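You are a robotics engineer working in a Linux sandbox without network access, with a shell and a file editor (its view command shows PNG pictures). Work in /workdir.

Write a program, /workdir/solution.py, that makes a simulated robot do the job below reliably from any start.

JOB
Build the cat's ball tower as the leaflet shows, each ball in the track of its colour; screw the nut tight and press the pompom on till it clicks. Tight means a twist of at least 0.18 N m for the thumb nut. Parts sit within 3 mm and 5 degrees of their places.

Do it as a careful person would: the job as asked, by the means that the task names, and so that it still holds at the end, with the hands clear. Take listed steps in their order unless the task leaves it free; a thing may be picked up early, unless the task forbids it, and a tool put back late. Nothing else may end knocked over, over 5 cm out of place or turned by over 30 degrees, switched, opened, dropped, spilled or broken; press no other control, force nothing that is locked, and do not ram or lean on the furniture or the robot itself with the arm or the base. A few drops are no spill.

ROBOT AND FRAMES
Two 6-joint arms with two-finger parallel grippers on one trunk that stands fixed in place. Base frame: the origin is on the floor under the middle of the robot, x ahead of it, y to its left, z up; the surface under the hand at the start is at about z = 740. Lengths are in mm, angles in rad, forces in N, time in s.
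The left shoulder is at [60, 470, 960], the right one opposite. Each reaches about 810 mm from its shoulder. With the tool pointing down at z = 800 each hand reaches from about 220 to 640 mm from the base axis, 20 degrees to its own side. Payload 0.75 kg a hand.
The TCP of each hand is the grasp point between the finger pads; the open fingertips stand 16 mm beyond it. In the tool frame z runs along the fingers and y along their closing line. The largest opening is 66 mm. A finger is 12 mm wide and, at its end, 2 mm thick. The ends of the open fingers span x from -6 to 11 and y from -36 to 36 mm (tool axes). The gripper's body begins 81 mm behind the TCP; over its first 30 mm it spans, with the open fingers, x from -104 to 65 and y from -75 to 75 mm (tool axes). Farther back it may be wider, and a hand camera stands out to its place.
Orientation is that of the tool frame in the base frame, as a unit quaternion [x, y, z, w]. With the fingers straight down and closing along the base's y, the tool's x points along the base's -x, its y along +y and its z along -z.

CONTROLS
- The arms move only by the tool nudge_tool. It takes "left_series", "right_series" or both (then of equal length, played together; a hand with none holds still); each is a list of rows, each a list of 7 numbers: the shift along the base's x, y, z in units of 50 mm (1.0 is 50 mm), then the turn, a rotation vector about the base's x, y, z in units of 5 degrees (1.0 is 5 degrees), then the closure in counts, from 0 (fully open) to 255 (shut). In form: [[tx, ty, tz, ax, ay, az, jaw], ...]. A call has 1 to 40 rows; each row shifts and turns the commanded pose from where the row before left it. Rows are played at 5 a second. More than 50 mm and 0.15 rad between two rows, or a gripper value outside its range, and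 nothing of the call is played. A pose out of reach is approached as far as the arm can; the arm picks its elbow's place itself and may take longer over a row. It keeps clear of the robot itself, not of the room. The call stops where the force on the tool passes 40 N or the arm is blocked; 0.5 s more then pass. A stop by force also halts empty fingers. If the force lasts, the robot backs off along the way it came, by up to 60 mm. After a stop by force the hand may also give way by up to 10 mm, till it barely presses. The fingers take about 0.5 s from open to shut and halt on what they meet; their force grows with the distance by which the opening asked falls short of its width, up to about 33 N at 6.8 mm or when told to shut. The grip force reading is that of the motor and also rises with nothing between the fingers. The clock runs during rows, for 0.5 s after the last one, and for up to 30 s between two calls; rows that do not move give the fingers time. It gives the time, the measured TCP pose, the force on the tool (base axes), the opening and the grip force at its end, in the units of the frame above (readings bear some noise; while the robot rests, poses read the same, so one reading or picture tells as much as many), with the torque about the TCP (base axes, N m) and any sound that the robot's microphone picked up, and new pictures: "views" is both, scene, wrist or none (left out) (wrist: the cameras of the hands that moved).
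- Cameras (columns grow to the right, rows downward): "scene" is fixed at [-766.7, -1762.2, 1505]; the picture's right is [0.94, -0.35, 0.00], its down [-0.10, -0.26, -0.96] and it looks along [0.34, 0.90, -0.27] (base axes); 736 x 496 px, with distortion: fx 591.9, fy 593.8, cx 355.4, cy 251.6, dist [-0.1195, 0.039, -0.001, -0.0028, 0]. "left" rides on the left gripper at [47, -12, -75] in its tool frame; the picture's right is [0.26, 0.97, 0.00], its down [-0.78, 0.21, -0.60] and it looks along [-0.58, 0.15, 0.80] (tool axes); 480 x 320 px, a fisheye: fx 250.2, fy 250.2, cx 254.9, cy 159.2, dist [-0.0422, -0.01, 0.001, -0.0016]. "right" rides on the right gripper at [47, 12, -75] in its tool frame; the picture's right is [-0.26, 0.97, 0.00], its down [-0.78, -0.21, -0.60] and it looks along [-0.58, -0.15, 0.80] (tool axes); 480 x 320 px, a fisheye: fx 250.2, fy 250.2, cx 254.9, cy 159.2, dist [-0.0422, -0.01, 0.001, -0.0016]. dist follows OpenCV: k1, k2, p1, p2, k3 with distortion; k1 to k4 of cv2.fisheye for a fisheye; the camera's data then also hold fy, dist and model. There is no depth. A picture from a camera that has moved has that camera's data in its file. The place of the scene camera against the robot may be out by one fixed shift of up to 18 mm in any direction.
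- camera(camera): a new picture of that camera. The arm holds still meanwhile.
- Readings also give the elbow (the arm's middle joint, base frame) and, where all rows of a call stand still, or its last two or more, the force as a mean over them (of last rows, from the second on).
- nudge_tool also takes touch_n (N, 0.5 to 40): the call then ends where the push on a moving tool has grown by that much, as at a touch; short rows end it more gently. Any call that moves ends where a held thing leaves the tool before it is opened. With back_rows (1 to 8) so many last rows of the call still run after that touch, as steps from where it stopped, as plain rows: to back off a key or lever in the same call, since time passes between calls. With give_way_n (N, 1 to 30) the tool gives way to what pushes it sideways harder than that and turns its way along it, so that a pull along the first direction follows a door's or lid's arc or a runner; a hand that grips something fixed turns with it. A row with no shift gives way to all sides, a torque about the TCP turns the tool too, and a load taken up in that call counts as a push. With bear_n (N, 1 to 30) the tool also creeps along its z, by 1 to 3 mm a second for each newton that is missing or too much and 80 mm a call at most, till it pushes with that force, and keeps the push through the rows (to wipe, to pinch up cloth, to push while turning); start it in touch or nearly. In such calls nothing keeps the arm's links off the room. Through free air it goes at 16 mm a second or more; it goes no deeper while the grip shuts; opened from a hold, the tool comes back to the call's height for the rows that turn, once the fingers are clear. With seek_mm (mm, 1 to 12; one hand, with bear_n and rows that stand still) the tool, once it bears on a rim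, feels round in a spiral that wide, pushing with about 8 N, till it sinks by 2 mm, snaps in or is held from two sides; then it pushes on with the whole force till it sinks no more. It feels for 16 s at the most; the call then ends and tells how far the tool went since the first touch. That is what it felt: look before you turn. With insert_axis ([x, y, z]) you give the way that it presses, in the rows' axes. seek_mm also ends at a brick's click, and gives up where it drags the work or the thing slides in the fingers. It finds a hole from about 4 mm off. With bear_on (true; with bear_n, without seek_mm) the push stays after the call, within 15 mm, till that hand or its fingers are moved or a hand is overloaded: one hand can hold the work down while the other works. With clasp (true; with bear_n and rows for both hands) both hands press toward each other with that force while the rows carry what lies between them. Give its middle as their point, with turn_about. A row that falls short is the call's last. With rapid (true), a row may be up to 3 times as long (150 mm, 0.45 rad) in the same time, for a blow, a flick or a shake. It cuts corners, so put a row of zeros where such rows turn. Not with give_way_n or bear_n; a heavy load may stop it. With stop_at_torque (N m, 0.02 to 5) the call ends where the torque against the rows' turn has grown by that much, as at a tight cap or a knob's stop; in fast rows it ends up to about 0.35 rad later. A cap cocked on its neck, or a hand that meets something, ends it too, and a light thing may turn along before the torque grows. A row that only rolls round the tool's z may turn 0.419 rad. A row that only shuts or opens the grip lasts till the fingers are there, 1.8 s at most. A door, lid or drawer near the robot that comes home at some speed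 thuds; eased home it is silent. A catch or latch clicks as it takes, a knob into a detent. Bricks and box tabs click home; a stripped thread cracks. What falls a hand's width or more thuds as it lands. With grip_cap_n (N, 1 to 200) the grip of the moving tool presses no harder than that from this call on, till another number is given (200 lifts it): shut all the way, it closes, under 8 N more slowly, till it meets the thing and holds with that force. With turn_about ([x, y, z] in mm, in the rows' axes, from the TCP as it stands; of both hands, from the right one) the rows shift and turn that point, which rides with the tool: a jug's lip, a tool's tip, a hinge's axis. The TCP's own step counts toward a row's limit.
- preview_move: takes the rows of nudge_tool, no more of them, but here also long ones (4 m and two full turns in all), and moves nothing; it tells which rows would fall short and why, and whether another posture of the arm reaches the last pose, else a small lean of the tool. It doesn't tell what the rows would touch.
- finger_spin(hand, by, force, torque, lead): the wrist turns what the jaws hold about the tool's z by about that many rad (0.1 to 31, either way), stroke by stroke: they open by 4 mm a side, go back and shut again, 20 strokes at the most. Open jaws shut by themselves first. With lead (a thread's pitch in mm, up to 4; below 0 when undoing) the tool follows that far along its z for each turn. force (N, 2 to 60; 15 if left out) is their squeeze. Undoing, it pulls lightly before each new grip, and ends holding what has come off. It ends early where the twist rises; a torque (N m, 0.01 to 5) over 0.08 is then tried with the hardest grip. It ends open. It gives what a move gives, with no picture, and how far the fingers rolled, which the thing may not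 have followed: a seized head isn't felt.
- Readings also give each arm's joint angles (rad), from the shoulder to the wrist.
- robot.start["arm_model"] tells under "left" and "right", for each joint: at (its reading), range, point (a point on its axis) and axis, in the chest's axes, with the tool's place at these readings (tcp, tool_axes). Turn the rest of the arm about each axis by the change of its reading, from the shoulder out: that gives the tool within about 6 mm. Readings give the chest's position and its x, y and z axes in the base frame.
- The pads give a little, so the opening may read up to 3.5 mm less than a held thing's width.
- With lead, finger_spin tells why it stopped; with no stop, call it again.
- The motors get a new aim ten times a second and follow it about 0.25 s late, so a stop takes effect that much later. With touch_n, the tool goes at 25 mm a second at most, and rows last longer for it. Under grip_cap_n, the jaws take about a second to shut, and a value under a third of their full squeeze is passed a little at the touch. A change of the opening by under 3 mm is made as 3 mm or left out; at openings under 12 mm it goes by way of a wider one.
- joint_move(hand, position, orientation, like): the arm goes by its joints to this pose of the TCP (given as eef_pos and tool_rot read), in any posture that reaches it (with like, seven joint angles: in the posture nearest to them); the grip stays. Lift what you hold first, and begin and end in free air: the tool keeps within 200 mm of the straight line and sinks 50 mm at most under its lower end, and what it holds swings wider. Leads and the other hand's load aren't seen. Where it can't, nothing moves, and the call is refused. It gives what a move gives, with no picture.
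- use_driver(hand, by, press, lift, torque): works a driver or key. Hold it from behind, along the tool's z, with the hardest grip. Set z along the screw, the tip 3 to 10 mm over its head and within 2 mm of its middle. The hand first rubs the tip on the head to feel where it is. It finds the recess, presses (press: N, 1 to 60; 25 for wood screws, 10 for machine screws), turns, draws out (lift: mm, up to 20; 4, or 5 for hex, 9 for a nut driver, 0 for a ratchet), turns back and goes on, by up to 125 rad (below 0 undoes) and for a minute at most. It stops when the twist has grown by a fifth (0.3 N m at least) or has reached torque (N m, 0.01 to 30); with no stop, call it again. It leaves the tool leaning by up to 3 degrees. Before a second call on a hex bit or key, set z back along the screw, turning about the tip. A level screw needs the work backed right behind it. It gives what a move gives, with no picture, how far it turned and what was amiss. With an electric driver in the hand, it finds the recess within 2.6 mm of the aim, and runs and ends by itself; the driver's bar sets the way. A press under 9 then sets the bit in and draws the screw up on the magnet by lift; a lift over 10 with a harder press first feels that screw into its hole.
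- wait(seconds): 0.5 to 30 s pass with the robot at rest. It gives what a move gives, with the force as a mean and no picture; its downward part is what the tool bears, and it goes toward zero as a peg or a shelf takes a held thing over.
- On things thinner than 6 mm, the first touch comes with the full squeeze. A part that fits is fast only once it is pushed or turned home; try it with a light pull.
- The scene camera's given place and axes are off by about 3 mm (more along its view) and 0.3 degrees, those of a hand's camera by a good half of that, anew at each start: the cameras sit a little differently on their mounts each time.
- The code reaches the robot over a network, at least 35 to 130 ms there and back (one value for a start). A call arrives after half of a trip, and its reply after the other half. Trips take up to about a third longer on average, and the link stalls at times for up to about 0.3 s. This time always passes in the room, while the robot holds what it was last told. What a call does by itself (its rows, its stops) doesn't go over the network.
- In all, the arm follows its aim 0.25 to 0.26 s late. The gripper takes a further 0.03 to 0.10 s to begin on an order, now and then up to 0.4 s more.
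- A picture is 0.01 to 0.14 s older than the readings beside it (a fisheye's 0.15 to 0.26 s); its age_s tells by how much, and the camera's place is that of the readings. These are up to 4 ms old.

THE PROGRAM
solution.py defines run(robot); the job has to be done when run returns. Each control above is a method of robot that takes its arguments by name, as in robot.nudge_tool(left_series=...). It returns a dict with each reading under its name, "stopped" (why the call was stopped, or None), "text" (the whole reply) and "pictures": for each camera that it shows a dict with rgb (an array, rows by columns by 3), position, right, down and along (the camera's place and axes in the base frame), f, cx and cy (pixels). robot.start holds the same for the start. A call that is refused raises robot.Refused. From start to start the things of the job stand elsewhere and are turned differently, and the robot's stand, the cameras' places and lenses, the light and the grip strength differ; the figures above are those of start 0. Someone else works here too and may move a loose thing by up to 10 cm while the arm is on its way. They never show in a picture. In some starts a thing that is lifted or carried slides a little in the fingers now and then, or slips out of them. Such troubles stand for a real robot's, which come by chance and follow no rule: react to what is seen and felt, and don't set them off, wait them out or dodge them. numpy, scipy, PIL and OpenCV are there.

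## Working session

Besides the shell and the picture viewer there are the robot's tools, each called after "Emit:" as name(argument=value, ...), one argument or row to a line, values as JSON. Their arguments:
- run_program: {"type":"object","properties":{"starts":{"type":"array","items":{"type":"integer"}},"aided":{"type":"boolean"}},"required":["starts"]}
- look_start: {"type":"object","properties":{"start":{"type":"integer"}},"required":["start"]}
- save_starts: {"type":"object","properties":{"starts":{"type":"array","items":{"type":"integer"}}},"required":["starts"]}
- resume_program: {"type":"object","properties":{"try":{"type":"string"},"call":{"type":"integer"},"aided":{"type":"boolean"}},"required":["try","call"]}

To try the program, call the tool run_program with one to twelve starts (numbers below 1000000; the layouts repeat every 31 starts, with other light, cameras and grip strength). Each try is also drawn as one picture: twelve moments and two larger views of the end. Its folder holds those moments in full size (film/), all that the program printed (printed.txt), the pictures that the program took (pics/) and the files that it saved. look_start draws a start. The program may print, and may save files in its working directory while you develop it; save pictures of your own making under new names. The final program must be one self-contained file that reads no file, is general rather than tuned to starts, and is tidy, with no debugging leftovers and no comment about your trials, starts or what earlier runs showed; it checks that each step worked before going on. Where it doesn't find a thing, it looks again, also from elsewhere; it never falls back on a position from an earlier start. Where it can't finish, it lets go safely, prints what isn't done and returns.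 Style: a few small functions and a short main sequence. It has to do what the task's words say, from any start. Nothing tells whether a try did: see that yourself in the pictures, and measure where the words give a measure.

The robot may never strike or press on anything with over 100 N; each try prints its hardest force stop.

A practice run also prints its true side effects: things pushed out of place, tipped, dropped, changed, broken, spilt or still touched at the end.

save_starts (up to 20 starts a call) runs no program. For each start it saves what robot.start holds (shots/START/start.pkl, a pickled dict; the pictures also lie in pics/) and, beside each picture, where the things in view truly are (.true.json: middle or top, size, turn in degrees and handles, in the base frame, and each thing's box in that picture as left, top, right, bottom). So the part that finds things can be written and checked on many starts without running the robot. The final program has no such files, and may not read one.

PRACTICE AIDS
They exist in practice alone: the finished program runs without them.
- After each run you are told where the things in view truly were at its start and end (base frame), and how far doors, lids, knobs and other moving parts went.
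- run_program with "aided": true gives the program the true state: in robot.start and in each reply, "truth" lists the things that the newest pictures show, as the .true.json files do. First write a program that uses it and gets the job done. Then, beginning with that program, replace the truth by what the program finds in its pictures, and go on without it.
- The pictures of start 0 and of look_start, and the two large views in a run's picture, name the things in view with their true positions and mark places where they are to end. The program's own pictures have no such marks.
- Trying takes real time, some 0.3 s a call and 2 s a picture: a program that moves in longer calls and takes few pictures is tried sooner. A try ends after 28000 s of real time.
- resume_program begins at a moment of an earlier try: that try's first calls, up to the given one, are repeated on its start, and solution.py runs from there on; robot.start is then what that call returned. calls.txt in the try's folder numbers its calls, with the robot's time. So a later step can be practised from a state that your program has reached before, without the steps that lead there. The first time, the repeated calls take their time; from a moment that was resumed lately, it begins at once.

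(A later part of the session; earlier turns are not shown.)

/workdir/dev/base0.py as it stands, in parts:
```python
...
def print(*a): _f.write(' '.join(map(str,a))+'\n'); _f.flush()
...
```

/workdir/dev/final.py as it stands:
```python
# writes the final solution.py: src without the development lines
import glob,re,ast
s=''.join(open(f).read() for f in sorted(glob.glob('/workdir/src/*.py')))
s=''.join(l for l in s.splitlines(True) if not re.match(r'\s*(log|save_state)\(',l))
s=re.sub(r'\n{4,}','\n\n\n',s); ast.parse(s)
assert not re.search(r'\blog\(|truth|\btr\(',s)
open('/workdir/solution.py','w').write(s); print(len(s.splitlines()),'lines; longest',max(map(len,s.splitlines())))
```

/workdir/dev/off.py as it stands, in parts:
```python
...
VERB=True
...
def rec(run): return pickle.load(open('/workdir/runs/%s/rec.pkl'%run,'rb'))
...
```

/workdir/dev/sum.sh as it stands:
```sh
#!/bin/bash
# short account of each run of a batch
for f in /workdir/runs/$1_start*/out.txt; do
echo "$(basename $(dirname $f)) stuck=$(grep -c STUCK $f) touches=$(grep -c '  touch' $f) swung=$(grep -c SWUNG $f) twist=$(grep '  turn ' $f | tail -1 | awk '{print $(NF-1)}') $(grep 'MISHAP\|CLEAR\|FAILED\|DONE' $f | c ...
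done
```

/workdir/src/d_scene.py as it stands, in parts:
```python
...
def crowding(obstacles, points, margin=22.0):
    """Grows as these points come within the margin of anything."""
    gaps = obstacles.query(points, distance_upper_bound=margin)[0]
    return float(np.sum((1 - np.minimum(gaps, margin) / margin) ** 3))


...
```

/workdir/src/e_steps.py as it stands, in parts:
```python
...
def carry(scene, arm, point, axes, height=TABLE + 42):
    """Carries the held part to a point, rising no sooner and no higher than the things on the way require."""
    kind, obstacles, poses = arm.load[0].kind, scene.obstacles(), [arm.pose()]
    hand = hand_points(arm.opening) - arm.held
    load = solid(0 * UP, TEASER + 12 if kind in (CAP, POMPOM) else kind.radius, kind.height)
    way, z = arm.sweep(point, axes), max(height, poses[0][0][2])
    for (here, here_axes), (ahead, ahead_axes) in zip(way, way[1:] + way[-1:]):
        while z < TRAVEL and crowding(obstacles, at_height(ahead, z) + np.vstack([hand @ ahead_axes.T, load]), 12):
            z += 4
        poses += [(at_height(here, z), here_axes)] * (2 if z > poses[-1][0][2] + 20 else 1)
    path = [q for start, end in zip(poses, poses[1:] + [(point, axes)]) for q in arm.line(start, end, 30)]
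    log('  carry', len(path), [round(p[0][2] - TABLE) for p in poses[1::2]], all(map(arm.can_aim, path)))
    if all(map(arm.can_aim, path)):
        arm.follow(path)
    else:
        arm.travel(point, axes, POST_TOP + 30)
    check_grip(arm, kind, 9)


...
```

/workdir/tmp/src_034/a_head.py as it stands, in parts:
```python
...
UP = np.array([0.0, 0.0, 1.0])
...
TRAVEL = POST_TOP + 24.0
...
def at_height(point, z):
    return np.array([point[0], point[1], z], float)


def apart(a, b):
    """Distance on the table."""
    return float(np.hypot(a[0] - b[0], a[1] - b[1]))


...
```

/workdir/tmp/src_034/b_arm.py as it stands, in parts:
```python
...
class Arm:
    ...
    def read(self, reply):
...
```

```bash
cd /workdir; cat > tmp/t10.py <<'E'
exec(open('/workdir/dev/off.py').read()); VERB=False
import os
for d in sorted(glob.glob('runs/02[6-9]_*')+glob.glob('runs/03[356]_*')):
    run=os.path.basename(d)
    if not os.path.exists(d+'/out.txt') or 'left the tool' not in open(d+'/out.txt').read(): continue
    R=rec(run); base=None
    for i,(nm,kw,r) in enumerate(R):
        for t in r.get('truth') or []:
            if t['name']=='tower base': base=np.array(t['centre'])
        if r.get('stopped') and 'left the tool' in r['stopped']:
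            side='left' if 'left_series' in kw else 'right'
            j=i
            while R[j-1][1].get(side+'_series',[[0]*7])[-1][6]==255: j-=1
            p0,p1=(np.array(R[k][2][side+'_eef_pos'])-at_height(base,740) for k in (i-1,i))
            print(run[:3]+run[9:],i,side[0],'w%.0f'%R[i-1][2][side+'_opening'],r['stopped'][11:17],'of',len(kw[side+'_series']),'from',p0.round(),'at',p1.round(),'held %.1fs %d calls'%(r['time_s']-R[j][2]['time_s'],i-j),r.get('heard'))
E
python tmp/t10.py
```

```text
0272 59 l w33 row 17 of 40 from [-161.  334.   17.] at [-89. 262. 292.] held 4.7s 2 calls thud
0272 265 l w33 row 7  of 28 from [  0. 191.  19.] at [  2. 183. 212.] held 2.7s 2 calls thud
02810 154 l w29 row 6  of 6 from [ 50.  62. 198.] at [ 14.  36. 164.] held 26.7s 15 calls None
02813 716 r w20 row 5  of 40 from [  68. -192.   21.] at [  66. -193.  145.] held 1.6s 1 calls None
02816 1192 r w27 row 7  of 40 from [ 174. -263.   12.] at [ 180. -267.  172.] held 2.0s 1 calls None
02816 1280 r w23 row 7  of 30 from [  65. -290.   26.] at [  62. -293.  196.] held 1.8s 1 calls None
0285 414 l w26 row 3  of 24 from [-100.  140.   35.] at [-102.  143.   91.] held 1.9s 2 calls None
02916 303 r w28 row 3  of 3 from [ -1.   4. 251.] at [ -1.   6. 254.] held 15.5s 9 calls None
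02916 432 l w29 row 12 of 20 from [-135.  160.   24.] at [-117.  144.  255.] held 3.8s 2 calls thud
03663 718 r w23 row 6  of 30 from [  43. -304.   23.] at [  37. -305.  183.] held 1.7s 1 calls None
03663 790 r w23 row 8  of 30 from [  97. -336.   23.] at [  92. -337.  217.] held 2.1s 1 calls None
03678 218 r w28 row 18 of 27 from [  39. -295.   18.] at [  22. -198.  242.] held 4.9s 2 calls thud
03678 376 r w28 row 4  of 20 from [-121. -159.   28.] at [-120. -165.  126.] held 2.2s 2 calls None
03678 870 r w23 row 5  of 29 from [  48. -254.   26.] at [  43. -259.  151.] held 1.6s 1 calls None
03679 197 l w29 row 4  of 24 from [  7. 300.  21.] at [  9. 300. 130.] held 2.3s 2 calls None
```

```bash
cd /workdir; cp -r src tmp/src_036; grep -h "held .*\(track\|roof\)" runs/03[356]_*/out.txt | awk '{s=$0; sub(/.*swing /,"",s); split(s,a," "); v=a[1]<0?-a[1]:a[1]; if (v>3.5) print}' | cut -c1-100 | head -20; echo; grep -h "  carry" runs/036_*/out.txt | grep -c False; grep -h -A1 "  carry" runs/036_*/out.txt | grep "held nut" | cut -c1-90 | head -12; python - <<'E'
import re,glob,numpy as np
# height error at the end of carries to the post, from the first sink after it
for f in sorted(glob.glob('/workdir/runs/036_*/out.txt'))[:0]: pass
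E
```

```text
  held yellow track swing 3.9 (0.92) [ 0.33 -0.28  0.27] 0.81 29.0 
  held yellow track swing 4.0 (0.93) [ 0.28 -0.41  0.23] 0.79 29.0 

1
  held nut swing 0.0 (0.00) [-0.31  0.29 -0.31] 0.93 30.0 
  held nut swing 0.0 (0.00) [ 0.15 -0.02  0.14] 0.76 30.0 
  held nut swing 0.0 (0.00) [-0.09 -0.18 -0.08] 0.79 29.9 
  held nut swing 0.0 (0.00) [-0.31  0.34 -0.3 ] 0.95 30.0 
  held nut swing 0.0 (0.00) [0.02 0.2  0.02] 0.81 29.9 
  held nut swing 0.0 (0.00) [-0.1  -0.05 -0.09] 0.81 30.6 
  held nut swing 0.0 (0.00) [-0.01 -0.04 -0.01] 0.93 30.8 
  held nut swing 0.0 (0.00) [-0.05  0.49 -0.05] 0.88 30.8 
  held nut swing 0.0 (0.00) [ 0.13 -0.02  0.11] 0.88 30.7 
  held nut swing 0.0 (0.00) [ 0.09 -0.04  0.08] 0.89 30.7 
```

```bash
cd /workdir; python - <<'E'
p='src/e_steps.py'; s=open(p).read()
old=s[s.index("    for (here, here_axes), (ahead, ahead_axes) in zip(way, way[1:] + way[-1:]):"):s.index("        poses += [(at_height(here, z), here_axes)]")]
new='''    for step, (here, here_axes) in enumerate(way):
        # The arm trails its aim and may sag, so it rises early and with room to spare.
        ahead = np.vstack([at_height(p, -20) + np.vstack([hand @ a.T, load]) for p, a in (way + way[-1:])[step + 1:][:2]])
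        while z < TRAVEL and crowding(obstacles, ahead + z * UP, 12):
            z += 4
'''
s=s.replace(old,new); open(p,'w').write(s)
E
grep -n "def carry" -A22 src/e_steps.py | awk '{print length($0)-4}' | sort -n | tail -1; python - <<'E'
exec(open('/workdir/dev/off.py').read()); VERB=False
ims=[]
for run in ('036_start68','036_start70'):
    R=rec(run); n=0
    for i,(nm,kw,r) in enumerate(R):
        if kw.get('views')=='wrist' and 'left_series' in kw and i>300:
            t=[t for t in r['truth'] if t['name']=='tower spacer' and t['tilt']>60]
            if t and apart(t[0]['centre'],r['left_eef_pos'])<170 and n<3: n+=1; print(i,t[0]); ims.append(r['pictures']['left']['rgb'][...,::-1])
cv2.imwrite('/workdir/tmp/v.png',np.vstack([np.hstack(ims[:3]),np.hstack(ims[3:6])]))
E
```

```text
122
324 {'name': 'tower spacer', 'centre': [294.0, 258.0, 757.0], 'size': [34.0, 34.0, 22.0], 'yaw': -158.0, 'tilt': 90, 'foot_top_z': [739.0, 775.0]}
326 {'name': 'tower spacer', 'centre': [294.0, 258.0, 757.0], 'size': [34.0, 34.0, 22.0], 'yaw': -158.0, 'tilt': 90, 'foot_top_z': [739.0, 775.0]}
341 {'name': 'tower spacer', 'centre': [294.0, 258.0, 757.0], 'size': [34.0, 34.0, 22.0], 'yaw': -158.0, 'tilt': 90, 'foot_top_z': [739.0, 775.0]}
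326 {'name': 'tower spacer', 'centre': [300.0, 232.0, 757.0], 'size': [34.0, 34.0, 22.0], 'yaw': 20.0, 'tilt': 90, 'foot_top_z': [737.0, 777.0]}
330 {'name': 'tower spacer', 'centre': [300.0, 232.0, 757.0], 'size': [34.0, 34.0, 22.0], 'yaw': 20.0, 'tilt': 90, 'foot_top_z': [737.0, 777.0]}
340 {'name': 'tower spacer', 'centre': [300.0, 232.0, 757.0], 'size': [34.0, 34.0, 22.0], 'yaw': 20.0, 'tilt': 90, 'foot_top_z': [737.0, 777.0]}
```

View /workdir/tmp/v.png

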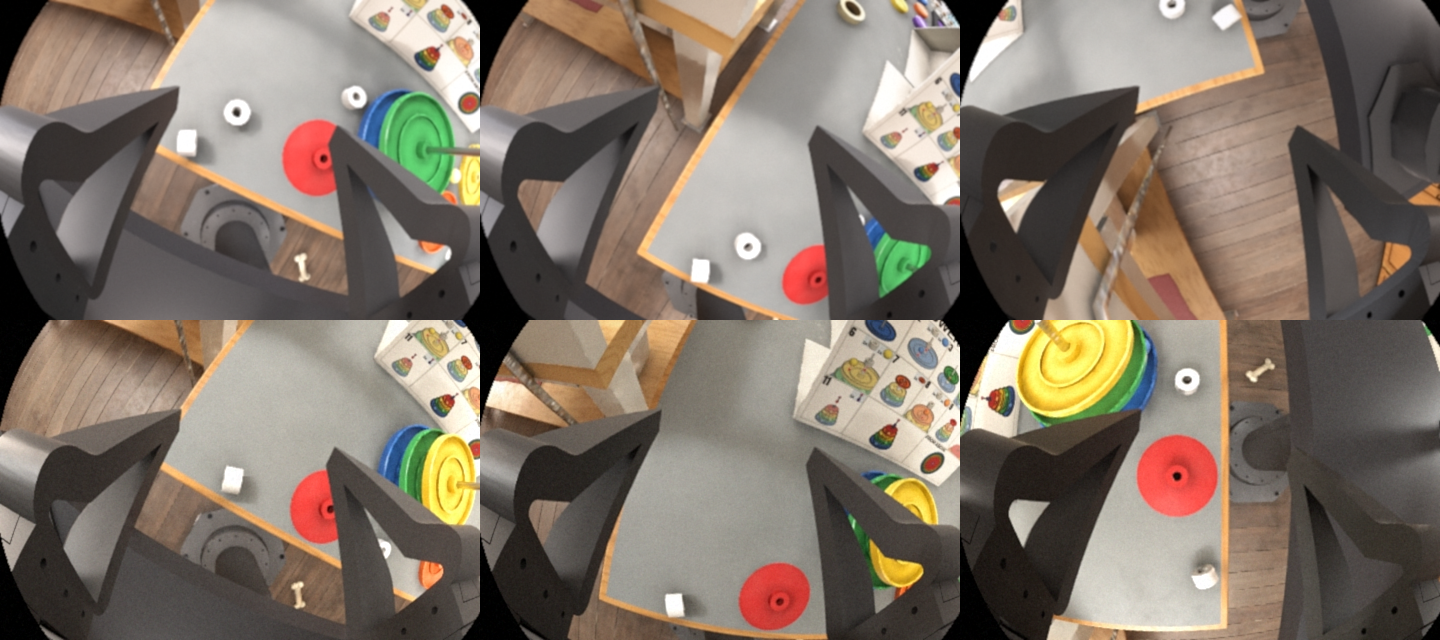

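```bash
cd /workdir; python - <<'E'
p='src/e_steps.py'; s=open(p).read()
old=s[s.index("        ahead = np.vstack([at_height(p, -20)"):s.index("            z += 4\n")]
new='''        ahead = [at_height(p, -20) + np.vstack([hand @ a.T, load]) for p, a in (way + way[-1:])[step + 1:step + 3]]
        while z < TRAVEL and crowding(obstacles, np.vstack(ahead) + z * UP, 12):
'''
s=s.replace(old,new); open(p,'w').write(s)
E
python dev/final.py; bash dev/build.sh
```

```text
1449 lines; longest 120
```

Emit:
run_program(
  starts=[68,70,93,95,98,100,102,104,106,111,113,114],
  aided=true,
)

```text
start 68: the program ran to its end; ended at 1617 s after 758 calls; force stops 0; side effects: none; picture: runs/037_start68/film.png
truly, at the start (base frame, mm): tower base middle [488.0, -83.0, 850.0], turned -90.0 degrees; blue ball middle [535.0, -479.0, 756.0], turned 29.0 degrees; tower spacer middle [294.0, 249.0, 751.0], turned -132.0 degrees; green track middle [498.0, 238.0, 750.0], turned -92.0 degrees; green ball middle [281.0, -378.0, 756.0], turned 38.0 degrees; tower spacer middle [360.0, 217.0, 751.0], turned 60.0 degrees; yellow track middle [525.0, -358.0, 750.0], turned -90.0 degrees; yellow ball middle [477.0, -243.0, 756.0], turned -174.0 degrees; tower spacer middle [319.0, 311.0, 751.0], turned 24.0 degrees; orange track middle [372.0, -258.0, 750.0], turned -90.0 degrees; orange ball middle [358.0, -511.0, 756.0], turned 66.0 degrees; tower spacer middle [471.0, 69.0, 751.0], turned 56.0 degrees; tower roof middle [360.0, 77.0, 749.0], turned -90.0 degrees; thumb nut middle [698.0, -438.0, 747.0], turned 168.0 degrees; pompom teaser middle [689.0, -357.0, 752.0], turned -51.0 degrees; ball stand middle [358.0, -418.0, 744.0], turned -90.0 degrees
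truly, at the end (base frame, mm): tower base middle [432.0, -85.0, 850.0], turned -90.0 degrees; blue ball middle [354.0, -116.0, 766.0], turned 99.0 degrees; green track middle [433.0, -85.0, 799.0], turned -116.0 degrees; green ball middle [403.0, -151.0, 808.0], turned -28.0 degrees; yellow track middle [432.0, -85.0, 841.0], turned -71.0 degrees; yellow ball middle [411.0, -142.0, 850.0], turned -150.0 degrees; orange track middle [432.0, -85.0, 883.0], turned -83.0 degrees; orange ball middle [388.0, -106.0, 892.0], turned 149.0 degrees; tower spacer middle [432.0, -85.0, 904.0], turned 50.0 degrees; tower roof middle [432.0, -85.0, 924.0], turned -102.0 degrees; thumb nut middle [432.0, -85.0, 940.0], turned -170.0 degrees; pompom teaser middle [432.0, -85.0, 990.0], turned -98.0 degrees; dental chew box middle [350.0, -578.0, 756.0], turned -6.0 degrees; ball stand middle [358.0, -418.0, 744.0], turned -90.0 degrees; puppy biscuit box middle [445.0, -613.0, 759.0], turned -86.0 degrees; kitten food can middle [345.0, -668.0, 759.0], turned -90.0 degrees
The tower is built.

start 70: the program ran to its end; ended at 1428 s after 682 calls; force stops 0; side effects: none; picture: runs/037_start70/film.png
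truly, at the start (base frame, mm): tower base middle [488.0, -83.0, 850.0], turned -90.0 degrees; blue ball middle [352.0, -493.0, 756.0], turned -163.0 degrees; tower spacer middle [358.0, 237.0, 751.0], turned -173.0 degrees; green track middle [500.0, 212.0, 750.0], turned -90.0 degrees; green ball middle [519.0, -232.0, 756.0], turned -120.0 degrees; tower spacer middle [299.0, 232.0, 751.0], turned -69.0 degrees; yellow track middle [525.0, -358.0, 750.0], turned -90.0 degrees; yellow ball middle [548.0, -486.0, 756.0], turned 124.0 degrees; tower spacer middle [323.0, -49.0, 751.0], turned -72.0 degrees; orange track middle [372.0, -258.0, 750.0], turned -90.0 degrees; orange ball middle [365.0, -433.0, 760.0], turned -66.0 degrees; tower spacer middle [362.0, 318.0, 751.0], turned 82.0 degrees; tower roof middle [335.0, 86.0, 749.0], turned -90.0 degrees; thumb nut middle [765.0, -369.0, 747.0], turned 42.0 degrees; pompom teaser middle [455.0, -463.0, 752.0], turned 127.0 degrees; ball stand middle [357.0, -404.0, 744.0], turned -90.0 degrees
truly, at the end (base frame, mm): tower base middle [466.0, -62.0, 850.0], turned -92.0 degrees; blue ball middle [387.0, -97.0, 766.0], turned -68.0 degrees; green track middle [467.0, -62.0, 799.0], turned -96.0 degrees; green ball middle [438.0, -129.0, 808.0], turned -105.0 degrees; yellow track middle [467.0, -62.0, 841.0], turned -66.0 degrees; yellow ball middle [409.0, -85.0, 850.0], turned 173.0 degrees; orange track middle [467.0, -62.0, 883.0], turned -68.0 degrees; orange ball middle [421.0, -82.0, 892.0], turned -20.0 degrees; tower roof middle [467.0, -62.0, 924.0], turned -84.0 degrees; thumb nut middle [466.0, -62.0, 940.0], turned 69.0 degrees; pompom teaser middle [466.0, -62.0, 990.0], turned -99.0 degrees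; dental chew box middle [350.0, -578.0, 756.0], turned -6.0 degrees; ball stand middle [357.0, -404.0, 744.0], turned -90.0 degrees; puppy biscuit box middle [445.0, -613.0, 759.0], turned -86.0 degrees; kitten food can middle [345.0, -668.0, 759.0], turned -90.0 degrees; address label middle [575.0, -603.0, 815.0], turned -90.0 degrees
The tower is built.

start 93: the program ran to its end; ended at 1829 s after 825 calls; force stops 1, the hardest at 40 N; side effects: none; picture: runs/037_start93/film.png
truly, at the start (base frame, mm): tower base middle [488.0, -33.0, 850.0], turned -90.0 degrees; blue ball middle [284.0, -341.0, 756.0], turned -133.0 degrees; tower spacer middle [303.0, 296.0, 751.0], turned 165.0 degrees; green track middle [471.0, 283.0, 750.0], turned -86.0 degrees; green ball middle [311.0, -457.0, 756.0], turned 84.0 degrees; tower spacer middle [319.0, 227.0, 751.0], turned 16.0 degrees; yellow track middle [525.0, -308.0, 750.0], turned -90.0 degrees; yellow ball middle [649.0, -373.0, 756.0], turned -5.0 degrees; tower spacer middle [493.0, 122.0, 751.0], turned -73.0 degrees; orange track middle [372.0, -207.0, 750.0], turned -90.0 degrees; orange ball middle [380.0, -293.0, 756.0], turned -79.0 degrees; tower spacer middle [573.0, 120.0, 751.0], turned -97.0 degrees; tower roof middle [360.0, 127.0, 749.0], turned -90.0 degrees; thumb nut middle [398.0, -461.0, 747.0], turned 161.0 degrees; pompom teaser middle [616.0, -447.0, 752.0], turned -23.0 degrees; ball stand middle [358.0, -368.0, 744.0], turned -90.0 degrees
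truly, at the end (base frame, mm): tower base middle [489.0, -36.0, 850.0], turned -92.0 degrees; blue ball middle [456.0, -114.0, 766.0], turned 135.0 degrees; green track middle [490.0, -35.0, 799.0], turned -108.0 degrees; green ball middle [422.0, -64.0, 808.0], turned 163.0 degrees; yellow track middle [490.0, -35.0, 841.0], turned -70.0 degrees; yellow ball middle [465.0, -93.0, 850.0], turned 25.0 degrees; orange track middle [490.0, -36.0, 883.0], turned -87.0 degrees; orange ball middle [468.0, -81.0, 892.0], turned -54.0 degrees; tower roof middle [490.0, -36.0, 924.0], turned -88.0 degrees; thumb nut middle [489.0, -36.0, 940.0], turned 153.0 degrees; pompom teaser middle [489.0, -36.0, 990.0], turned -123.0 degrees; dental chew box middle [350.0, -528.0, 756.0], turned -6.0 degrees; ball stand middle [358.0, -368.0, 744.0], turned -90.0 degrees; kitten food can middle [345.0, -618.0, 759.0], turned -90.0 degrees; puppy biscuit box middle [445.0, -563.0, 759.0], turned -86.0 degrees; address label middle [575.0, -553.0, 815.0], turned -90.0 degrees
Mishap: the right arm was stopped.
The tower is built.

start 95: the program ran to its end; ended at 1556 s after 724 calls; force stops 0; side effects: none; picture: runs/037_start95/film.png
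truly, at the start (base frame, mm): tower base middle [488.0, -33.0, 850.0], turned -90.0 degrees; tower spacer middle [330.0, 19.0, 751.0], turned 151.0 degrees; green track middle [477.0, 283.0, 750.0], turned -87.0 degrees; green ball middle [313.0, -46.0, 756.0], turned 168.0 degrees; tower spacer middle [335.0, 284.0, 751.0], turned -91.0 degrees; yellow track middle [525.0, -308.0, 750.0], turned -90.0 degrees; yellow ball middle [363.0, -458.0, 756.0], turned -105.0 degrees; tower spacer middle [490.0, 144.0, 751.0], turned -88.0 degrees; orange track middle [362.0, -211.0, 750.0], turned -92.0 degrees; orange ball middle [418.0, -278.0, 756.0], turned -81.0 degrees; tower spacer middle [544.0, 121.0, 751.0], turned -86.0 degrees; tower roof middle [360.0, 127.0, 749.0], turned -90.0 degrees; thumb nut middle [453.0, -438.0, 747.0], turned -146.0 degrees; pompom teaser middle [277.0, -449.0, 752.0], turned 101.0 degrees; ball stand middle [358.0, -368.0, 744.0], turned -90.0 degrees; ball tower leaflet middle [712.0, -33.0, 873.0], turned -90.0 degrees
truly, at the end (base frame, mm): tower base middle [488.0, -34.0, 850.0], turned -90.0 degrees; blue ball middle [410.0, -70.0, 766.0], turned -107.0 degrees; green track middle [489.0, -35.0, 799.0], turned -107.0 degrees; green ball middle [458.0, -102.0, 808.0], turned 151.0 degrees; yellow track middle [488.0, -35.0, 841.0], turned -70.0 degrees; yellow ball middle [432.0, -59.0, 850.0], turned -23.0 degrees; orange track middle [488.0, -34.0, 883.0], turned -95.0 degrees; orange ball middle [468.0, -80.0, 892.0], turned -80.0 degrees; tower roof middle [488.0, -34.0, 924.0], turned -88.0 degrees; thumb nut middle [488.0, -34.0, 940.0], turned -176.0 degrees; pompom teaser middle [488.0, -34.0, 990.0], turned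 -109.0 degrees; dental chew box middle [350.0, -528.0, 756.0], turned -6.0 degrees; puppy biscuit box middle [445.0, -563.0, 759.0], turned -86.0 degrees; kitten food can middle [345.0, -618.0, 759.0], turned -90.0 degrees; ball stand middle [358.0, -368.0, 744.0], turned -90.0 degrees; address label middle [575.0, -553.0, 815.0], turned -90.0 degrees
The tower is built.

start 98: the program ran to its end; ended at 2160 s after 950 calls; force stops 0; side effects: none; picture: runs/037_start98/film.png
truly, at the start (base frame, mm): tower base middle [538.0, -83.0, 850.0], turned -90.0 degrees; blue ball middle [325.0, -367.0, 756.0], turned -140.0 degrees; tower spacer middle [381.0, 221.0, 751.0], turned 40.0 degrees; green track middle [553.0, 201.0, 750.0], turned -177.0 degrees; green ball middle [377.0, -387.0, 762.0], turned -90.0 degrees; tower spacer middle [382.0, 283.0, 751.0], turned 14.0 degrees; yellow track middle [575.0, -358.0, 750.0], turned -90.0 degrees; yellow ball middle [369.0, -123.0, 756.0], turned -92.0 degrees; tower spacer middle [501.0, 70.0, 751.0], turned -94.0 degrees; orange track middle [422.0, -258.0, 750.0], turned -90.0 degrees; orange ball middle [518.0, -488.0, 756.0], turned 79.0 degrees; tower spacer middle [605.0, 59.0, 751.0], turned -84.0 degrees; tower roof middle [379.0, 97.0, 749.0], turned -177.0 degrees; thumb nut middle [366.0, -514.0, 747.0], turned -117.0 degrees; pompom teaser middle [697.0, -379.0, 752.0], turned 37.0 degrees; ball stand middle [408.0, -418.0, 744.0], turned -90.0 degrees
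truly, at the end (base frame, mm): tower base middle [500.0, -26.0, 850.0], turned -89.0 degrees; blue ball middle [421.0, -56.0, 766.0], turned -78.0 degrees; green track middle [501.0, -26.0, 799.0], turned 145.0 degrees; green ball middle [472.0, -91.0, 808.0], turned -96.0 degrees; yellow track middle [501.0, -26.0, 841.0], turned -63.0 degrees; yellow ball middle [444.0, -47.0, 850.0], turned -92.0 degrees; orange track middle [501.0, -26.0, 883.0], turned -78.0 degrees; orange ball middle [455.0, -45.0, 892.0], turned 137.0 degrees; tower spacer middle [501.0, -26.0, 904.0], turned -86.0 degrees; tower roof middle [501.0, -26.0, 924.0], turned -179.0 degrees; thumb nut middle [500.0, -26.0, 940.0], turned -88.0 degrees; dental chew box middle [400.0, -578.0, 756.0], turned -6.0 degrees; ball stand middle [408.0, -418.0, 744.0], turned -90.0 degrees; kitten food can middle [395.0, -668.0, 759.0], turned -90.0 degrees; puppy biscuit box middle [495.0, -613.0, 759.0], turned -86.0 degrees; address label middle [625.0, -603.0, 815.0], turned -90.0 degrees
Mishap: the cap is no longer where it was.
Mishap: the right arm was stopped.
The tower is built.

start 100: the program ran to its end; ended at 1722 s after 839 calls; force stops 0; side effects: none; picture: runs/037_start100/film.png
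truly, at the start (base frame, mm): tower base middle [538.0, -32.0, 850.0], turned -90.0 degrees; blue ball middle [712.0, -398.0, 756.0], turned -57.0 degrees; tower spacer middle [403.0, 332.0, 751.0], turned -86.0 degrees; green track middle [550.0, 262.0, 750.0], turned -90.0 degrees; green ball middle [516.0, -440.0, 756.0], turned 85.0 degrees; tower spacer middle [395.0, 253.0, 751.0], turned -135.0 degrees; yellow track middle [575.0, -307.0, 750.0], turned -90.0 degrees; yellow ball middle [382.0, -332.0, 762.0], turned 177.0 degrees; tower spacer middle [376.0, -99.0, 751.0], turned 87.0 degrees; orange track middle [408.0, -219.0, 750.0], turned -87.0 degrees; orange ball middle [426.0, -430.0, 756.0], turned 137.0 degrees; tower spacer middle [622.0, 121.0, 751.0], turned -98.0 degrees; tower roof middle [410.0, 127.0, 749.0], turned -90.0 degrees; thumb nut middle [368.0, -459.0, 747.0], turned -2.0 degrees; pompom teaser middle [575.0, -449.0, 752.0], turned -109.0 degrees; ball stand middle [411.0, -365.0, 744.0], turned -94.0 degrees
truly, at the end (base frame, mm): tower base middle [498.0, 6.0, 850.0], turned -98.0 degrees; blue ball middle [417.0, -19.0, 766.0], turned -17.0 degrees; green track middle [499.0, 6.0, 799.0], turned -150.0 degrees; green ball middle [430.0, -16.0, 808.0], turned 133.0 degrees; yellow track middle [499.0, 6.0, 841.0], turned -92.0 degrees; yellow ball middle [469.0, -47.0, 850.0], turned 172.0 degrees; orange track middle [499.0, 6.0, 883.0], turned -83.0 degrees; orange ball middle [453.0, -9.0, 892.0], turned -139.0 degrees; tower spacer middle [499.0, 6.0, 904.0], turned -125.0 degrees; tower roof middle [499.0, 6.0, 924.0], turned -104.0 degrees; thumb nut middle [498.0, 6.0, 940.0], turned 5.0 degrees; pompom teaser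 middle [498.0, 6.0, 990.0], turned -119.0 degrees; dental chew box middle [400.0, -528.0, 756.0], turned -6.0 degrees; ball stand middle [410.0, -365.0, 744.0], turned -94.0 degrees; kitten food can middle [395.0, -618.0, 759.0], turned -90.0 degrees; puppy biscuit box middle [495.0, -562.0, 759.0], turned -86.0 degrees
The tower is built.

start 102: the program ran to its end; ended at 1624 s after 754 calls; force stops 0; side effects: none; picture: runs/037_start102/film.png
truly, at the start (base frame, mm): tower base middle [538.0, -83.0, 850.0], turned -90.0 degrees; blue ball middle [314.0, -526.0, 756.0], turned -125.0 degrees; tower spacer middle [356.0, 204.0, 751.0], turned 126.0 degrees; green track middle [550.0, 212.0, 750.0], turned -90.0 degrees; green ball middle [403.0, -515.0, 756.0], turned 11.0 degrees; tower spacer middle [374.0, 317.0, 751.0], turned -102.0 degrees; yellow track middle [575.0, -358.0, 750.0], turned -90.0 degrees; yellow ball middle [362.0, -348.0, 756.0], turned 63.0 degrees; tower spacer middle [382.0, -117.0, 751.0], turned 93.0 degrees; orange track middle [422.0, -257.0, 750.0], turned -90.0 degrees; orange ball middle [331.0, -407.0, 756.0], turned 145.0 degrees; tower spacer middle [558.0, 66.0, 751.0], turned 135.0 degrees; tower roof middle [410.0, 77.0, 749.0], turned -90.0 degrees; thumb nut middle [509.0, -483.0, 747.0], turned 105.0 degrees; pompom teaser middle [747.0, -391.0, 752.0], turned 111.0 degrees; ball stand middle [408.0, -418.0, 744.0], turned -90.0 degrees
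truly, at the end (base frame, mm): tower base middle [470.0, -50.0, 850.0], turned -92.0 degrees; blue ball middle [390.0, -78.0, 766.0], turned -40.0 degrees; green track middle [470.0, -50.0, 799.0], turned -117.0 degrees; green ball middle [402.0, -77.0, 808.0], turned 106.0 degrees; yellow track middle [470.0, -50.0, 841.0], turned -66.0 degrees; yellow ball middle [445.0, -106.0, 850.0], turned 44.0 degrees; orange track middle [470.0, -50.0, 883.0], turned -79.0 degrees; orange ball middle [426.0, -71.0, 892.0], turned 180.0 degrees; tower roof middle [470.0, -50.0, 924.0], turned -107.0 degrees; thumb nut middle [470.0, -50.0, 940.0], turned 140.0 degrees; pompom teaser middle [470.0, -50.0, 990.0], turned -109.0 degrees; dental chew box middle [400.0, -578.0, 756.0], turned -6.0 degrees; ball stand middle [408.0, -418.0, 744.0], turned -90.0 degrees; kitten food can middle [395.0, -668.0, 759.0], turned -90.0 degrees; puppy biscuit box middle [495.0, -613.0, 759.0], turned -86.0 degrees; address label middle [625.0, -603.0, 815.0], turned -90.0 degrees
The tower is built.

start 104: the program ran to its end; ended at 2659 s after 1113 calls; force stops 0; side effects: none; picture: runs/037_start104/film.png
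truly, at the start (base frame, mm): tower base middle [488.0, -132.0, 850.0], turned -90.0 degrees; blue ball middle [273.0, -487.0, 756.0], turned 164.0 degrees; tower spacer middle [343.0, 177.0, 751.0], turned -73.0 degrees; green track middle [490.0, 177.0, 750.0], turned -86.0 degrees; green ball middle [684.0, -416.0, 756.0], turned -1.0 degrees; tower spacer middle [493.0, 28.0, 751.0], turned -159.0 degrees; yellow track middle [525.0, -407.0, 750.0], turned -90.0 degrees; yellow ball middle [273.0, -429.0, 756.0], turned -47.0 degrees; tower spacer middle [305.0, -105.0, 751.0], turned -157.0 degrees; orange track middle [372.0, -308.0, 750.0], turned -90.0 degrees; orange ball middle [455.0, -559.0, 756.0], turned 70.0 degrees; tower spacer middle [560.0, 26.0, 751.0], turned -110.0 degrees; tower roof middle [360.0, 27.0, 749.0], turned -90.0 degrees; thumb nut middle [366.0, -568.0, 747.0], turned -102.0 degrees; pompom teaser middle [585.0, -558.0, 752.0], turned -126.0 degrees; ball stand middle [358.0, -467.0, 744.0], turned -90.0 degrees
truly, at the end (base frame, mm): tower base middle [435.0, -72.0, 850.0], turned -92.0 degrees; blue ball middle [360.0, -107.0, 766.0], turned -69.0 degrees; green track middle [436.0, -73.0, 799.0], turned -104.0 degrees; green ball middle [405.0, -140.0, 808.0], turned 34.0 degrees; yellow track middle [436.0, -72.0, 841.0], turned -61.0 degrees; yellow ball middle [381.0, -95.0, 850.0], turned 42.0 degrees; orange track middle [436.0, -72.0, 883.0], turned -74.0 degrees; orange ball middle [391.0, -93.0, 892.0], turned 149.0 degrees; tower roof middle [436.0, -72.0, 924.0], turned -25.0 degrees; thumb nut middle [435.0, -72.0, 940.0], turned -46.0 degrees; pompom teaser middle [435.0, -72.0, 990.0], turned 150.0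 degrees; ball stand middle [358.0, -467.0, 744.0], turned -90.0 degrees; dental chew box middle [350.0, -628.0, 756.0], turned -6.0 degrees; puppy biscuit box middle [445.0, -662.0, 759.0], turned -86.0 degrees; kitten food can middle [345.0, -718.0, 759.0], turned -90.0 degrees; address label middle [575.0, -653.0, 815.0], turned -90.0 degrees
Mishap: the right arm was stopped.
Mishap: the hand met something on its way to the spacer.
Mishap: the hand met something on its way to the spacer.
Mishap: the hand met something on its way to the spacer.
Mishap: the right arm was stopped.
The tower is built.

start 106: the program ran to its end; ended at 1698 s after 861 calls; force stops 0; side effects: none; picture: runs/037_start106/film.png
truly, at the start (base frame, mm): tower base middle [588.0, -83.0, 850.0], turned -90.0 degrees; blue ball middle [531.0, -480.0, 756.0], turned 145.0 degrees; tower spacer middle [431.0, -24.0, 751.0], turned -100.0 degrees; green track middle [614.0, 273.0, 750.0], turned -7.0 degrees; green ball middle [388.0, -360.0, 756.0], turned -173.0 degrees; tower spacer middle [414.0, 218.0, 751.0], turned -14.0 degrees; yellow track middle [625.0, -358.0, 750.0], turned -90.0 degrees; yellow ball middle [389.0, -497.0, 756.0], turned -177.0 degrees; tower spacer middle [419.0, -86.0, 751.0], turned -88.0 degrees; orange track middle [472.0, -258.0, 750.0], turned -90.0 degrees; orange ball middle [692.0, -495.0, 756.0], turned 87.0 degrees; tower spacer middle [576.0, 102.0, 751.0], turned -112.0 degrees; tower roof middle [460.0, 77.0, 749.0], turned -90.0 degrees; thumb nut middle [768.0, -353.0, 747.0], turned -106.0 degrees; pompom teaser middle [597.0, -220.0, 752.0], turned 176.0 degrees; ball stand middle [458.0, -418.0, 744.0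], turned -90.0 degrees
truly, at the end (base frame, mm): tower base middle [507.0, -22.0, 850.0], turned -90.0 degrees; blue ball middle [426.0, -53.0, 766.0], turned -165.0 degrees; green track middle [507.0, -23.0, 799.0], turned -32.0 degrees; green ball middle [439.0, -51.0, 808.0], turned -129.0 degrees; yellow track middle [507.0, -22.0, 841.0], turned -67.0 degrees; yellow ball middle [450.0, -46.0, 850.0], turned -105.0 degrees; tower spacer middle [507.0, -23.0, 904.0], turned -35.0 degrees; orange track middle [507.0, -22.0, 883.0], turned -76.0 degrees; orange ball middle [463.0, -45.0, 892.0], turned 152.0 degrees; tower roof middle [507.0, -23.0, 924.0], turned -103.0 degrees; thumb nut middle [507.0, -22.0, 940.0], turned -78.0 degrees; pompom teaser middle [507.0, -22.0, 990.0], turned -121.0 degrees; dental chew box middle [450.0, -578.0, 756.0], turned -6.0 degrees; ball stand middle [458.0, -418.0, 744.0], turned -90.0 degrees; kitten food can middle [445.0, -668.0, 759.0], turned -90.0 degrees; puppy biscuit box middle [545.0, -613.0, 759.0], turned -86.0 degrees
The tower is built.

start 111: the program ran to its end; ended at 1726 s after 794 calls; force stops 0; side effects: none; picture: runs/037_start111/film.png
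truly, at the start (base frame, mm): tower base middle [488.0, -33.0, 850.0], turned -90.0 degrees; blue ball middle [296.0, -451.0, 756.0], turned -105.0 degrees; tower spacer middle [308.0, 316.0, 751.0], turned 171.0 degrees; green track middle [500.0, 262.0, 750.0], turned -90.0 degrees; green ball middle [693.0, -284.0, 756.0], turned 36.0 degrees; tower spacer middle [334.0, 251.0, 751.0], turned -148.0 degrees; yellow track middle [525.0, -308.0, 750.0], turned -90.0 degrees; yellow ball middle [509.0, -188.0, 756.0], turned 134.0 degrees; tower spacer middle [368.0, 347.0, 751.0], turned -83.0 degrees; orange track middle [361.0, -215.0, 750.0], turned -94.0 degrees; orange ball middle [566.0, -183.0, 756.0], turned 171.0 degrees; tower spacer middle [277.0, 239.0, 751.0], turned 91.0 degrees; tower roof middle [360.0, 127.0, 749.0], turned -90.0 degrees; thumb nut middle [743.0, -357.0, 747.0], turned 159.0 degrees; pompom teaser middle [586.0, -452.0, 752.0], turned 178.0 degrees; ball stand middle [358.0, -368.0, 744.0], turned -90.0 degrees
truly, at the end (base frame, mm): tower base middle [488.0, -34.0, 850.0], turned -91.0 degrees; blue ball middle [410.0, -69.0, 766.0], turned -24.0 degrees; green track middle [489.0, -34.0, 799.0], turned -109.0 degrees; green ball middle [459.0, -102.0, 808.0], turned 50.0 degrees; yellow track middle [489.0, -33.0, 841.0], turned -71.0 degrees; yellow ball middle [463.0, -91.0, 850.0], turned 157.0 degrees; orange track middle [488.0, -33.0, 883.0], turned -96.0 degrees; orange ball middle [467.0, -79.0, 892.0], turned -158.0 degrees; tower roof middle [489.0, -33.0, 924.0], turned -74.0 degrees; thumb nut middle [488.0, -34.0, 940.0], turned 168.0 degrees; pompom teaser middle [488.0, -34.0, 990.0], turned -135.0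 degrees; dental chew box middle [350.0, -528.0, 756.0], turned -6.0 degrees; ball stand middle [358.0, -368.0, 744.0], turned -90.0 degrees; puppy biscuit box middle [445.0, -563.0, 759.0], turned -86.0 degrees; kitten food can middle [345.0, -618.0, 759.0], turned -90.0 degrees; address label middle [575.0, -553.0, 815.0], turned -90.0 degrees
Mishap: the right arm was stopped.
The tower is built.

start 113: the program ran to its end; ended at 2143 s after 801 calls; force stops 0; side effects: none; picture: runs/037_start113/film.png
truly, at the start (base frame, mm): tower base middle [488.0, -83.0, 850.0], turned -90.0 degrees; blue ball middle [644.0, -498.0, 756.0], turned -178.0 degrees; tower spacer middle [308.0, 204.0, 751.0], turned -118.0 degrees; green track middle [500.0, 212.0, 750.0], turned -90.0 degrees; green ball middle [394.0, -519.0, 756.0], turned -2.0 degrees; tower spacer middle [489.0, 78.0, 751.0], turned 161.0 degrees; yellow track middle [525.0, -358.0, 750.0], turned -90.0 degrees; yellow ball middle [563.0, -221.0, 756.0], turned 91.0 degrees; tower spacer middle [558.0, 81.0, 751.0], turned 85.0 degrees; orange track middle [372.0, -258.0, 750.0], turned -90.0 degrees; orange ball middle [398.0, -406.0, 760.0], turned 136.0 degrees; tower spacer middle [341.0, -93.0, 751.0], turned 63.0 degrees; tower roof middle [346.0, 96.0, 749.0], turned -93.0 degrees; thumb nut middle [488.0, -490.0, 747.0], turned 11.0 degrees; pompom teaser middle [703.0, -389.0, 752.0], turned -22.0 degrees; ball stand middle [362.0, -421.0, 744.0], turned -80.0 degrees
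truly, at the end (base frame, mm): tower base middle [467.0, -53.0, 850.0], turned -90.0 degrees; blue ball middle [389.0, -87.0, 766.0], turned -112.0 degrees; green track middle [468.0, -53.0, 799.0], turned -115.0 degrees; green ball middle [402.0, -82.0, 808.0], turned 91.0 degrees; yellow track middle [467.0, -53.0, 841.0], turned -61.0 degrees; yellow ball middle [410.0, -78.0, 850.0], turned 114.0 degrees; orange track middle [467.0, -53.0, 883.0], turned -79.0 degrees; orange ball middle [427.0, -23.0, 892.0], turned 142.0 degrees; tower roof middle [467.0, -53.0, 924.0], turned -89.0 degrees; thumb nut middle [484.0, -253.0, 756.0], turned 88.0 degrees; pompom teaser middle [703.0, -389.0, 752.0], turned -22.0 degrees; ball stand middle [362.0, -421.0, 744.0], turned -80.0 degrees; dental chew box middle [350.0, -578.0, 756.0], turned -6.0 degrees; puppy biscuit box middle [445.0, -613.0, 759.0], turned -86.0 degrees; kitten food can middle [345.0, -668.0, 759.0], turned -90.0 degrees; address label middle [575.0, -603.0, 815.0], turned -90.0 degrees
Mishap: the right arm was stopped.
Mishap: the right arm was stopped.
Mishap: the nut is no longer where it was.
Mishap: the nut is no longer where it was.
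Mishap: the nut is no longer where it was.
Mishap: the hand met something on its way to the nut.
Mishap: the nut is no longer where it was.
Not done: stack nut, screw nut, fit teaser.

start 114: the program ran to its end; ended at 1743 s after 828 calls; force stops 0; side effects: none; picture: runs/037_start114/film.png
truly, at the start (base frame, mm): tower base middle [538.0, -33.0, 850.0], turned -90.0 degrees; blue ball middle [457.0, -497.0, 756.0], turned -79.0 degrees; tower spacer middle [348.0, 320.0, 751.0], turned -44.0 degrees; green track middle [620.0, 301.0, 750.0], turned 179.0 degrees; green ball middle [360.0, -343.0, 760.0], turned -162.0 degrees; tower spacer middle [351.0, -77.0, 751.0], turned 111.0 degrees; yellow track middle [575.0, -308.0, 750.0], turned -90.0 degrees; yellow ball middle [710.0, -427.0, 756.0], turned 171.0 degrees; tower spacer middle [472.0, 258.0, 751.0], turned 139.0 degrees; orange track middle [422.0, -208.0, 750.0], turned -90.0 degrees; orange ball middle [390.0, -465.0, 756.0], turned 11.0 degrees; tower spacer middle [604.0, 166.0, 751.0], turned 61.0 degrees; tower roof middle [410.0, 127.0, 749.0], turned -90.0 degrees; thumb nut middle [509.0, -437.0, 747.0], turned 111.0 degrees; pompom teaser middle [722.0, -302.0, 752.0], turned 154.0 degrees; ball stand middle [396.0, -352.0, 744.0], turned -89.0 degrees
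truly, at the end (base frame, mm): tower base middle [511.0, -13.0, 850.0], turned -90.0 degrees; blue ball middle [433.0, -47.0, 766.0], turned 33.0 degrees; green track middle [511.0, -14.0, 799.0], turned 154.0 degrees; green ball middle [481.0, -81.0, 808.0], turned -168.0 degrees; yellow track middle [511.0, -14.0, 841.0], turned -68.0 degrees; yellow ball middle [454.0, -40.0, 850.0], turned -136.0 degrees; orange track middle [511.0, -13.0, 883.0], turned -82.0 degrees; orange ball middle [466.0, -35.0, 892.0], turned 105.0 degrees; tower roof middle [511.0, -13.0, 924.0], turned -101.0 degrees; thumb nut middle [511.0, -13.0, 940.0], turned 134.0 degrees; pompom teaser middle [511.0, -13.0, 990.0], turned -110.0 degrees; dental chew box middle [400.0, -529.0, 756.0], turned -7.0 degrees; ball stand middle [395.0, -353.0, 744.0], turned -89.0 degrees; kitten food can middle [395.0, -618.0, 759.0], turned -90.0 degrees; puppy biscuit box middle [495.0, -563.0, 759.0], turned -86.0 degrees; address label middle [625.0, -553.0, 815.0], turned -90.0 degrees
The tower is built.
```

```bash
cd /workdir; bash dev/sum.sh 037 | cut -c1-200; grep -H -B3 "arm was stopped" runs/037_*/out.txt | sed 's/.*037_start//; s/out.txt//; s/approached as far as the arm can//; s/(1 is at the shoulder)//' | cut -c1-190; tail -12 runs/037_start98/out.txt | cut -c1-250
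```

```text
037_start100 stuck=2 touches=2 swung=0 twist=0.35 DONE;
037_start102 stuck=1 touches=2 swung=0 twist=0.38 DONE;
037_start104 stuck=1 touches=2 swung=0 twist=0.4  right arm was stopped; hand met something on its way to the spacer; hand met something on its way to the spacer; hand met something on its way to the 
037_start106 stuck=0 touches=2 swung=0 twist=0.34 DONE;
037_start111 stuck=2 touches=3 swung=0 twist=0.31  right arm was stopped;DONE;
037_start113 stuck=0 touches=0 swung=0 twist=  right arm was stopped; right arm was stopped; nut is no longer where it was; nut is no longer where it was; nut is no longer where it was; hand met somet
037_start114 stuck=2 touches=2 swung=0 twist=0.36 DONE;
037_start68 stuck=1 touches=2 swung=0 twist=0.36 DONE;
037_start70 stuck=0 touches=2 swung=0 twist=0.31 DONE;
037_start93 stuck=1 touches=4 swung=0 twist=0.3  right arm was stopped;DONE;
037_start95 stuck=3 touches=2 swung=0 twist=0.35 DONE;
037_start98 stuck=0 touches=2 swung=0 twist=0.31  cap is no longer where it was; right arm was stopped;DONE;
104/-  held orange track swing 0.1 (1.03) [ 0.03 -0.54  0.03] 0.82 29.1 
104/-  carry 20 [235, 235, 235, 235, 235, 235] True
104/-   #362 nudge_tool 780.8 stopped in row 4 (right hand): the held thing left the tool; the commanded pose is now the measured one ['stopped in row 4 (right hand): the held thing left the
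104/:MISHAP the right arm was stopped
--
104/-  at grip [ 0.55  0.01 -0.03] [-0.2 -0.1 -1.7]
104/-  closed 22.6
104/-   #1006 nudge_tool 2387.1 stopped in row 9 (right hand): the held thing left the tool; the commanded pose is now the measured one ['heard: thud', 'stopped in row 9 (right hand): the he
104/:MISHAP the right arm was stopped
--
111/-  closed 20.1
111/-  carry 26 [182, 182, 182, 182, 182, 182, 182] True
111/-   #671 nudge_tool 1426.8 stopped in row 5 (right hand): the held thing left the tool; the commanded pose is now the measured one ['stopped in row 5 (right hand): the held thing left th
111/:MISHAP the right arm was stopped
--
113/-  held orange track swing 0.0 (1.01) [ 0.13 -0.03  0.13] 0.98 28.5 
113/-  carry 19 [235, 235, 235, 235, 235, 235] True
113/-   #317 nudge_tool 709.0 stopped in row 4 (right hand): the held thing left the tool; the commanded pose is now the measured one ['stopped in row 4 (right hand): the held thing left the
113/:MISHAP the right arm was stopped
--
113/-  held nut swing 0.0 (0.00) [ 0.38 -0.4   0.33] 0.81 30.1 
113/-  carry 43 [42, 42, 42, 42, 42, 42, 42, 42, 42, 42, 90, 126, 166, 214, 222, 222, 246, 246, 246] True
113/-   #500 nudge_tool 1139.7 stopped in row 22 (right hand): the held thing left the tool; the commanded pose is now the measured one ['stopped in row 22 (right hand): the held thing left 
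113/:MISHAP the right arm was stopped
--
93/-  press 27 [ 0.7  0.4 -3.9] [-5.5 -5.2 31.4] 22.7 []
93/-  press 30 [ 0.8  0.5 -3.8] [-3.4 -4.6 35.4] 23.0 []
93/-   #714 nudge_tool 1532.9 stopped in row 3 (right hand): the force on the tool passed its limit at 40 N (the readings are from after the stop); the commanded pose is now the measured one
93/:MISHAP the right arm was stopped
--
98/-  at grip [-1.14  2.13 -0.55] [-1.5 -0.6  1.5]
98/-  closed 23.1
98/-   #839 nudge_tool 1866.3 stopped in row 7 (right hand): the held thing left the tool; the commanded pose is now the measured one ['heard: thud', 'stopped in row 7 (right hand): the held
98/:MISHAP the right arm was stopped
  truth 46.93856334709429 [ 0.67  0.51  1.27  0.61  0.73 -0.91] [502.25 -25.63 977.97] [503.11 -26.78 740.  ] [('tower base', [500.0, -26.0, 850.0], -89.0, 0), ('pompom teaser', [499.0, -25.0, 1014.0], 36.0, 2)]
  touch [-1.5  0.6  1.9] [-0.2 -1.2  8.2] 23.1
   rock 2.0 [2.7 0.4 6.6] 23.0
  touch [-0.4  0.2 -4.7] [2.9 3.2 1.2] 23.0
   rock -5.8 [-0.4  0.4  8.5] 23.0
  socket [-0.42 -0.42  0.  ]
  press 9 [-0.5 -0.3 -0. ] [-1.6 -0.7 11.2] 23.0 []
  press 12 [-0.2 -0.1 -0.2] [ 0.8  0.7 14.3] 23.0 []
   #939 nudge_tool 2140.1 None ['heard: snap']
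  press 15 [-0.1 -0.1 -1.4] [-1.   0.4 16.5] 23.0 ['snap']
  truth [('tower base', [500.0, -26.0, 850.0], -89.0, 0), ('thumb nut', [500.0, -26.0, 940.0], -88.0, 0), ('pompom teaser', [500.0, -26.0, 990.0], 35.0, 0)]
DONE
```

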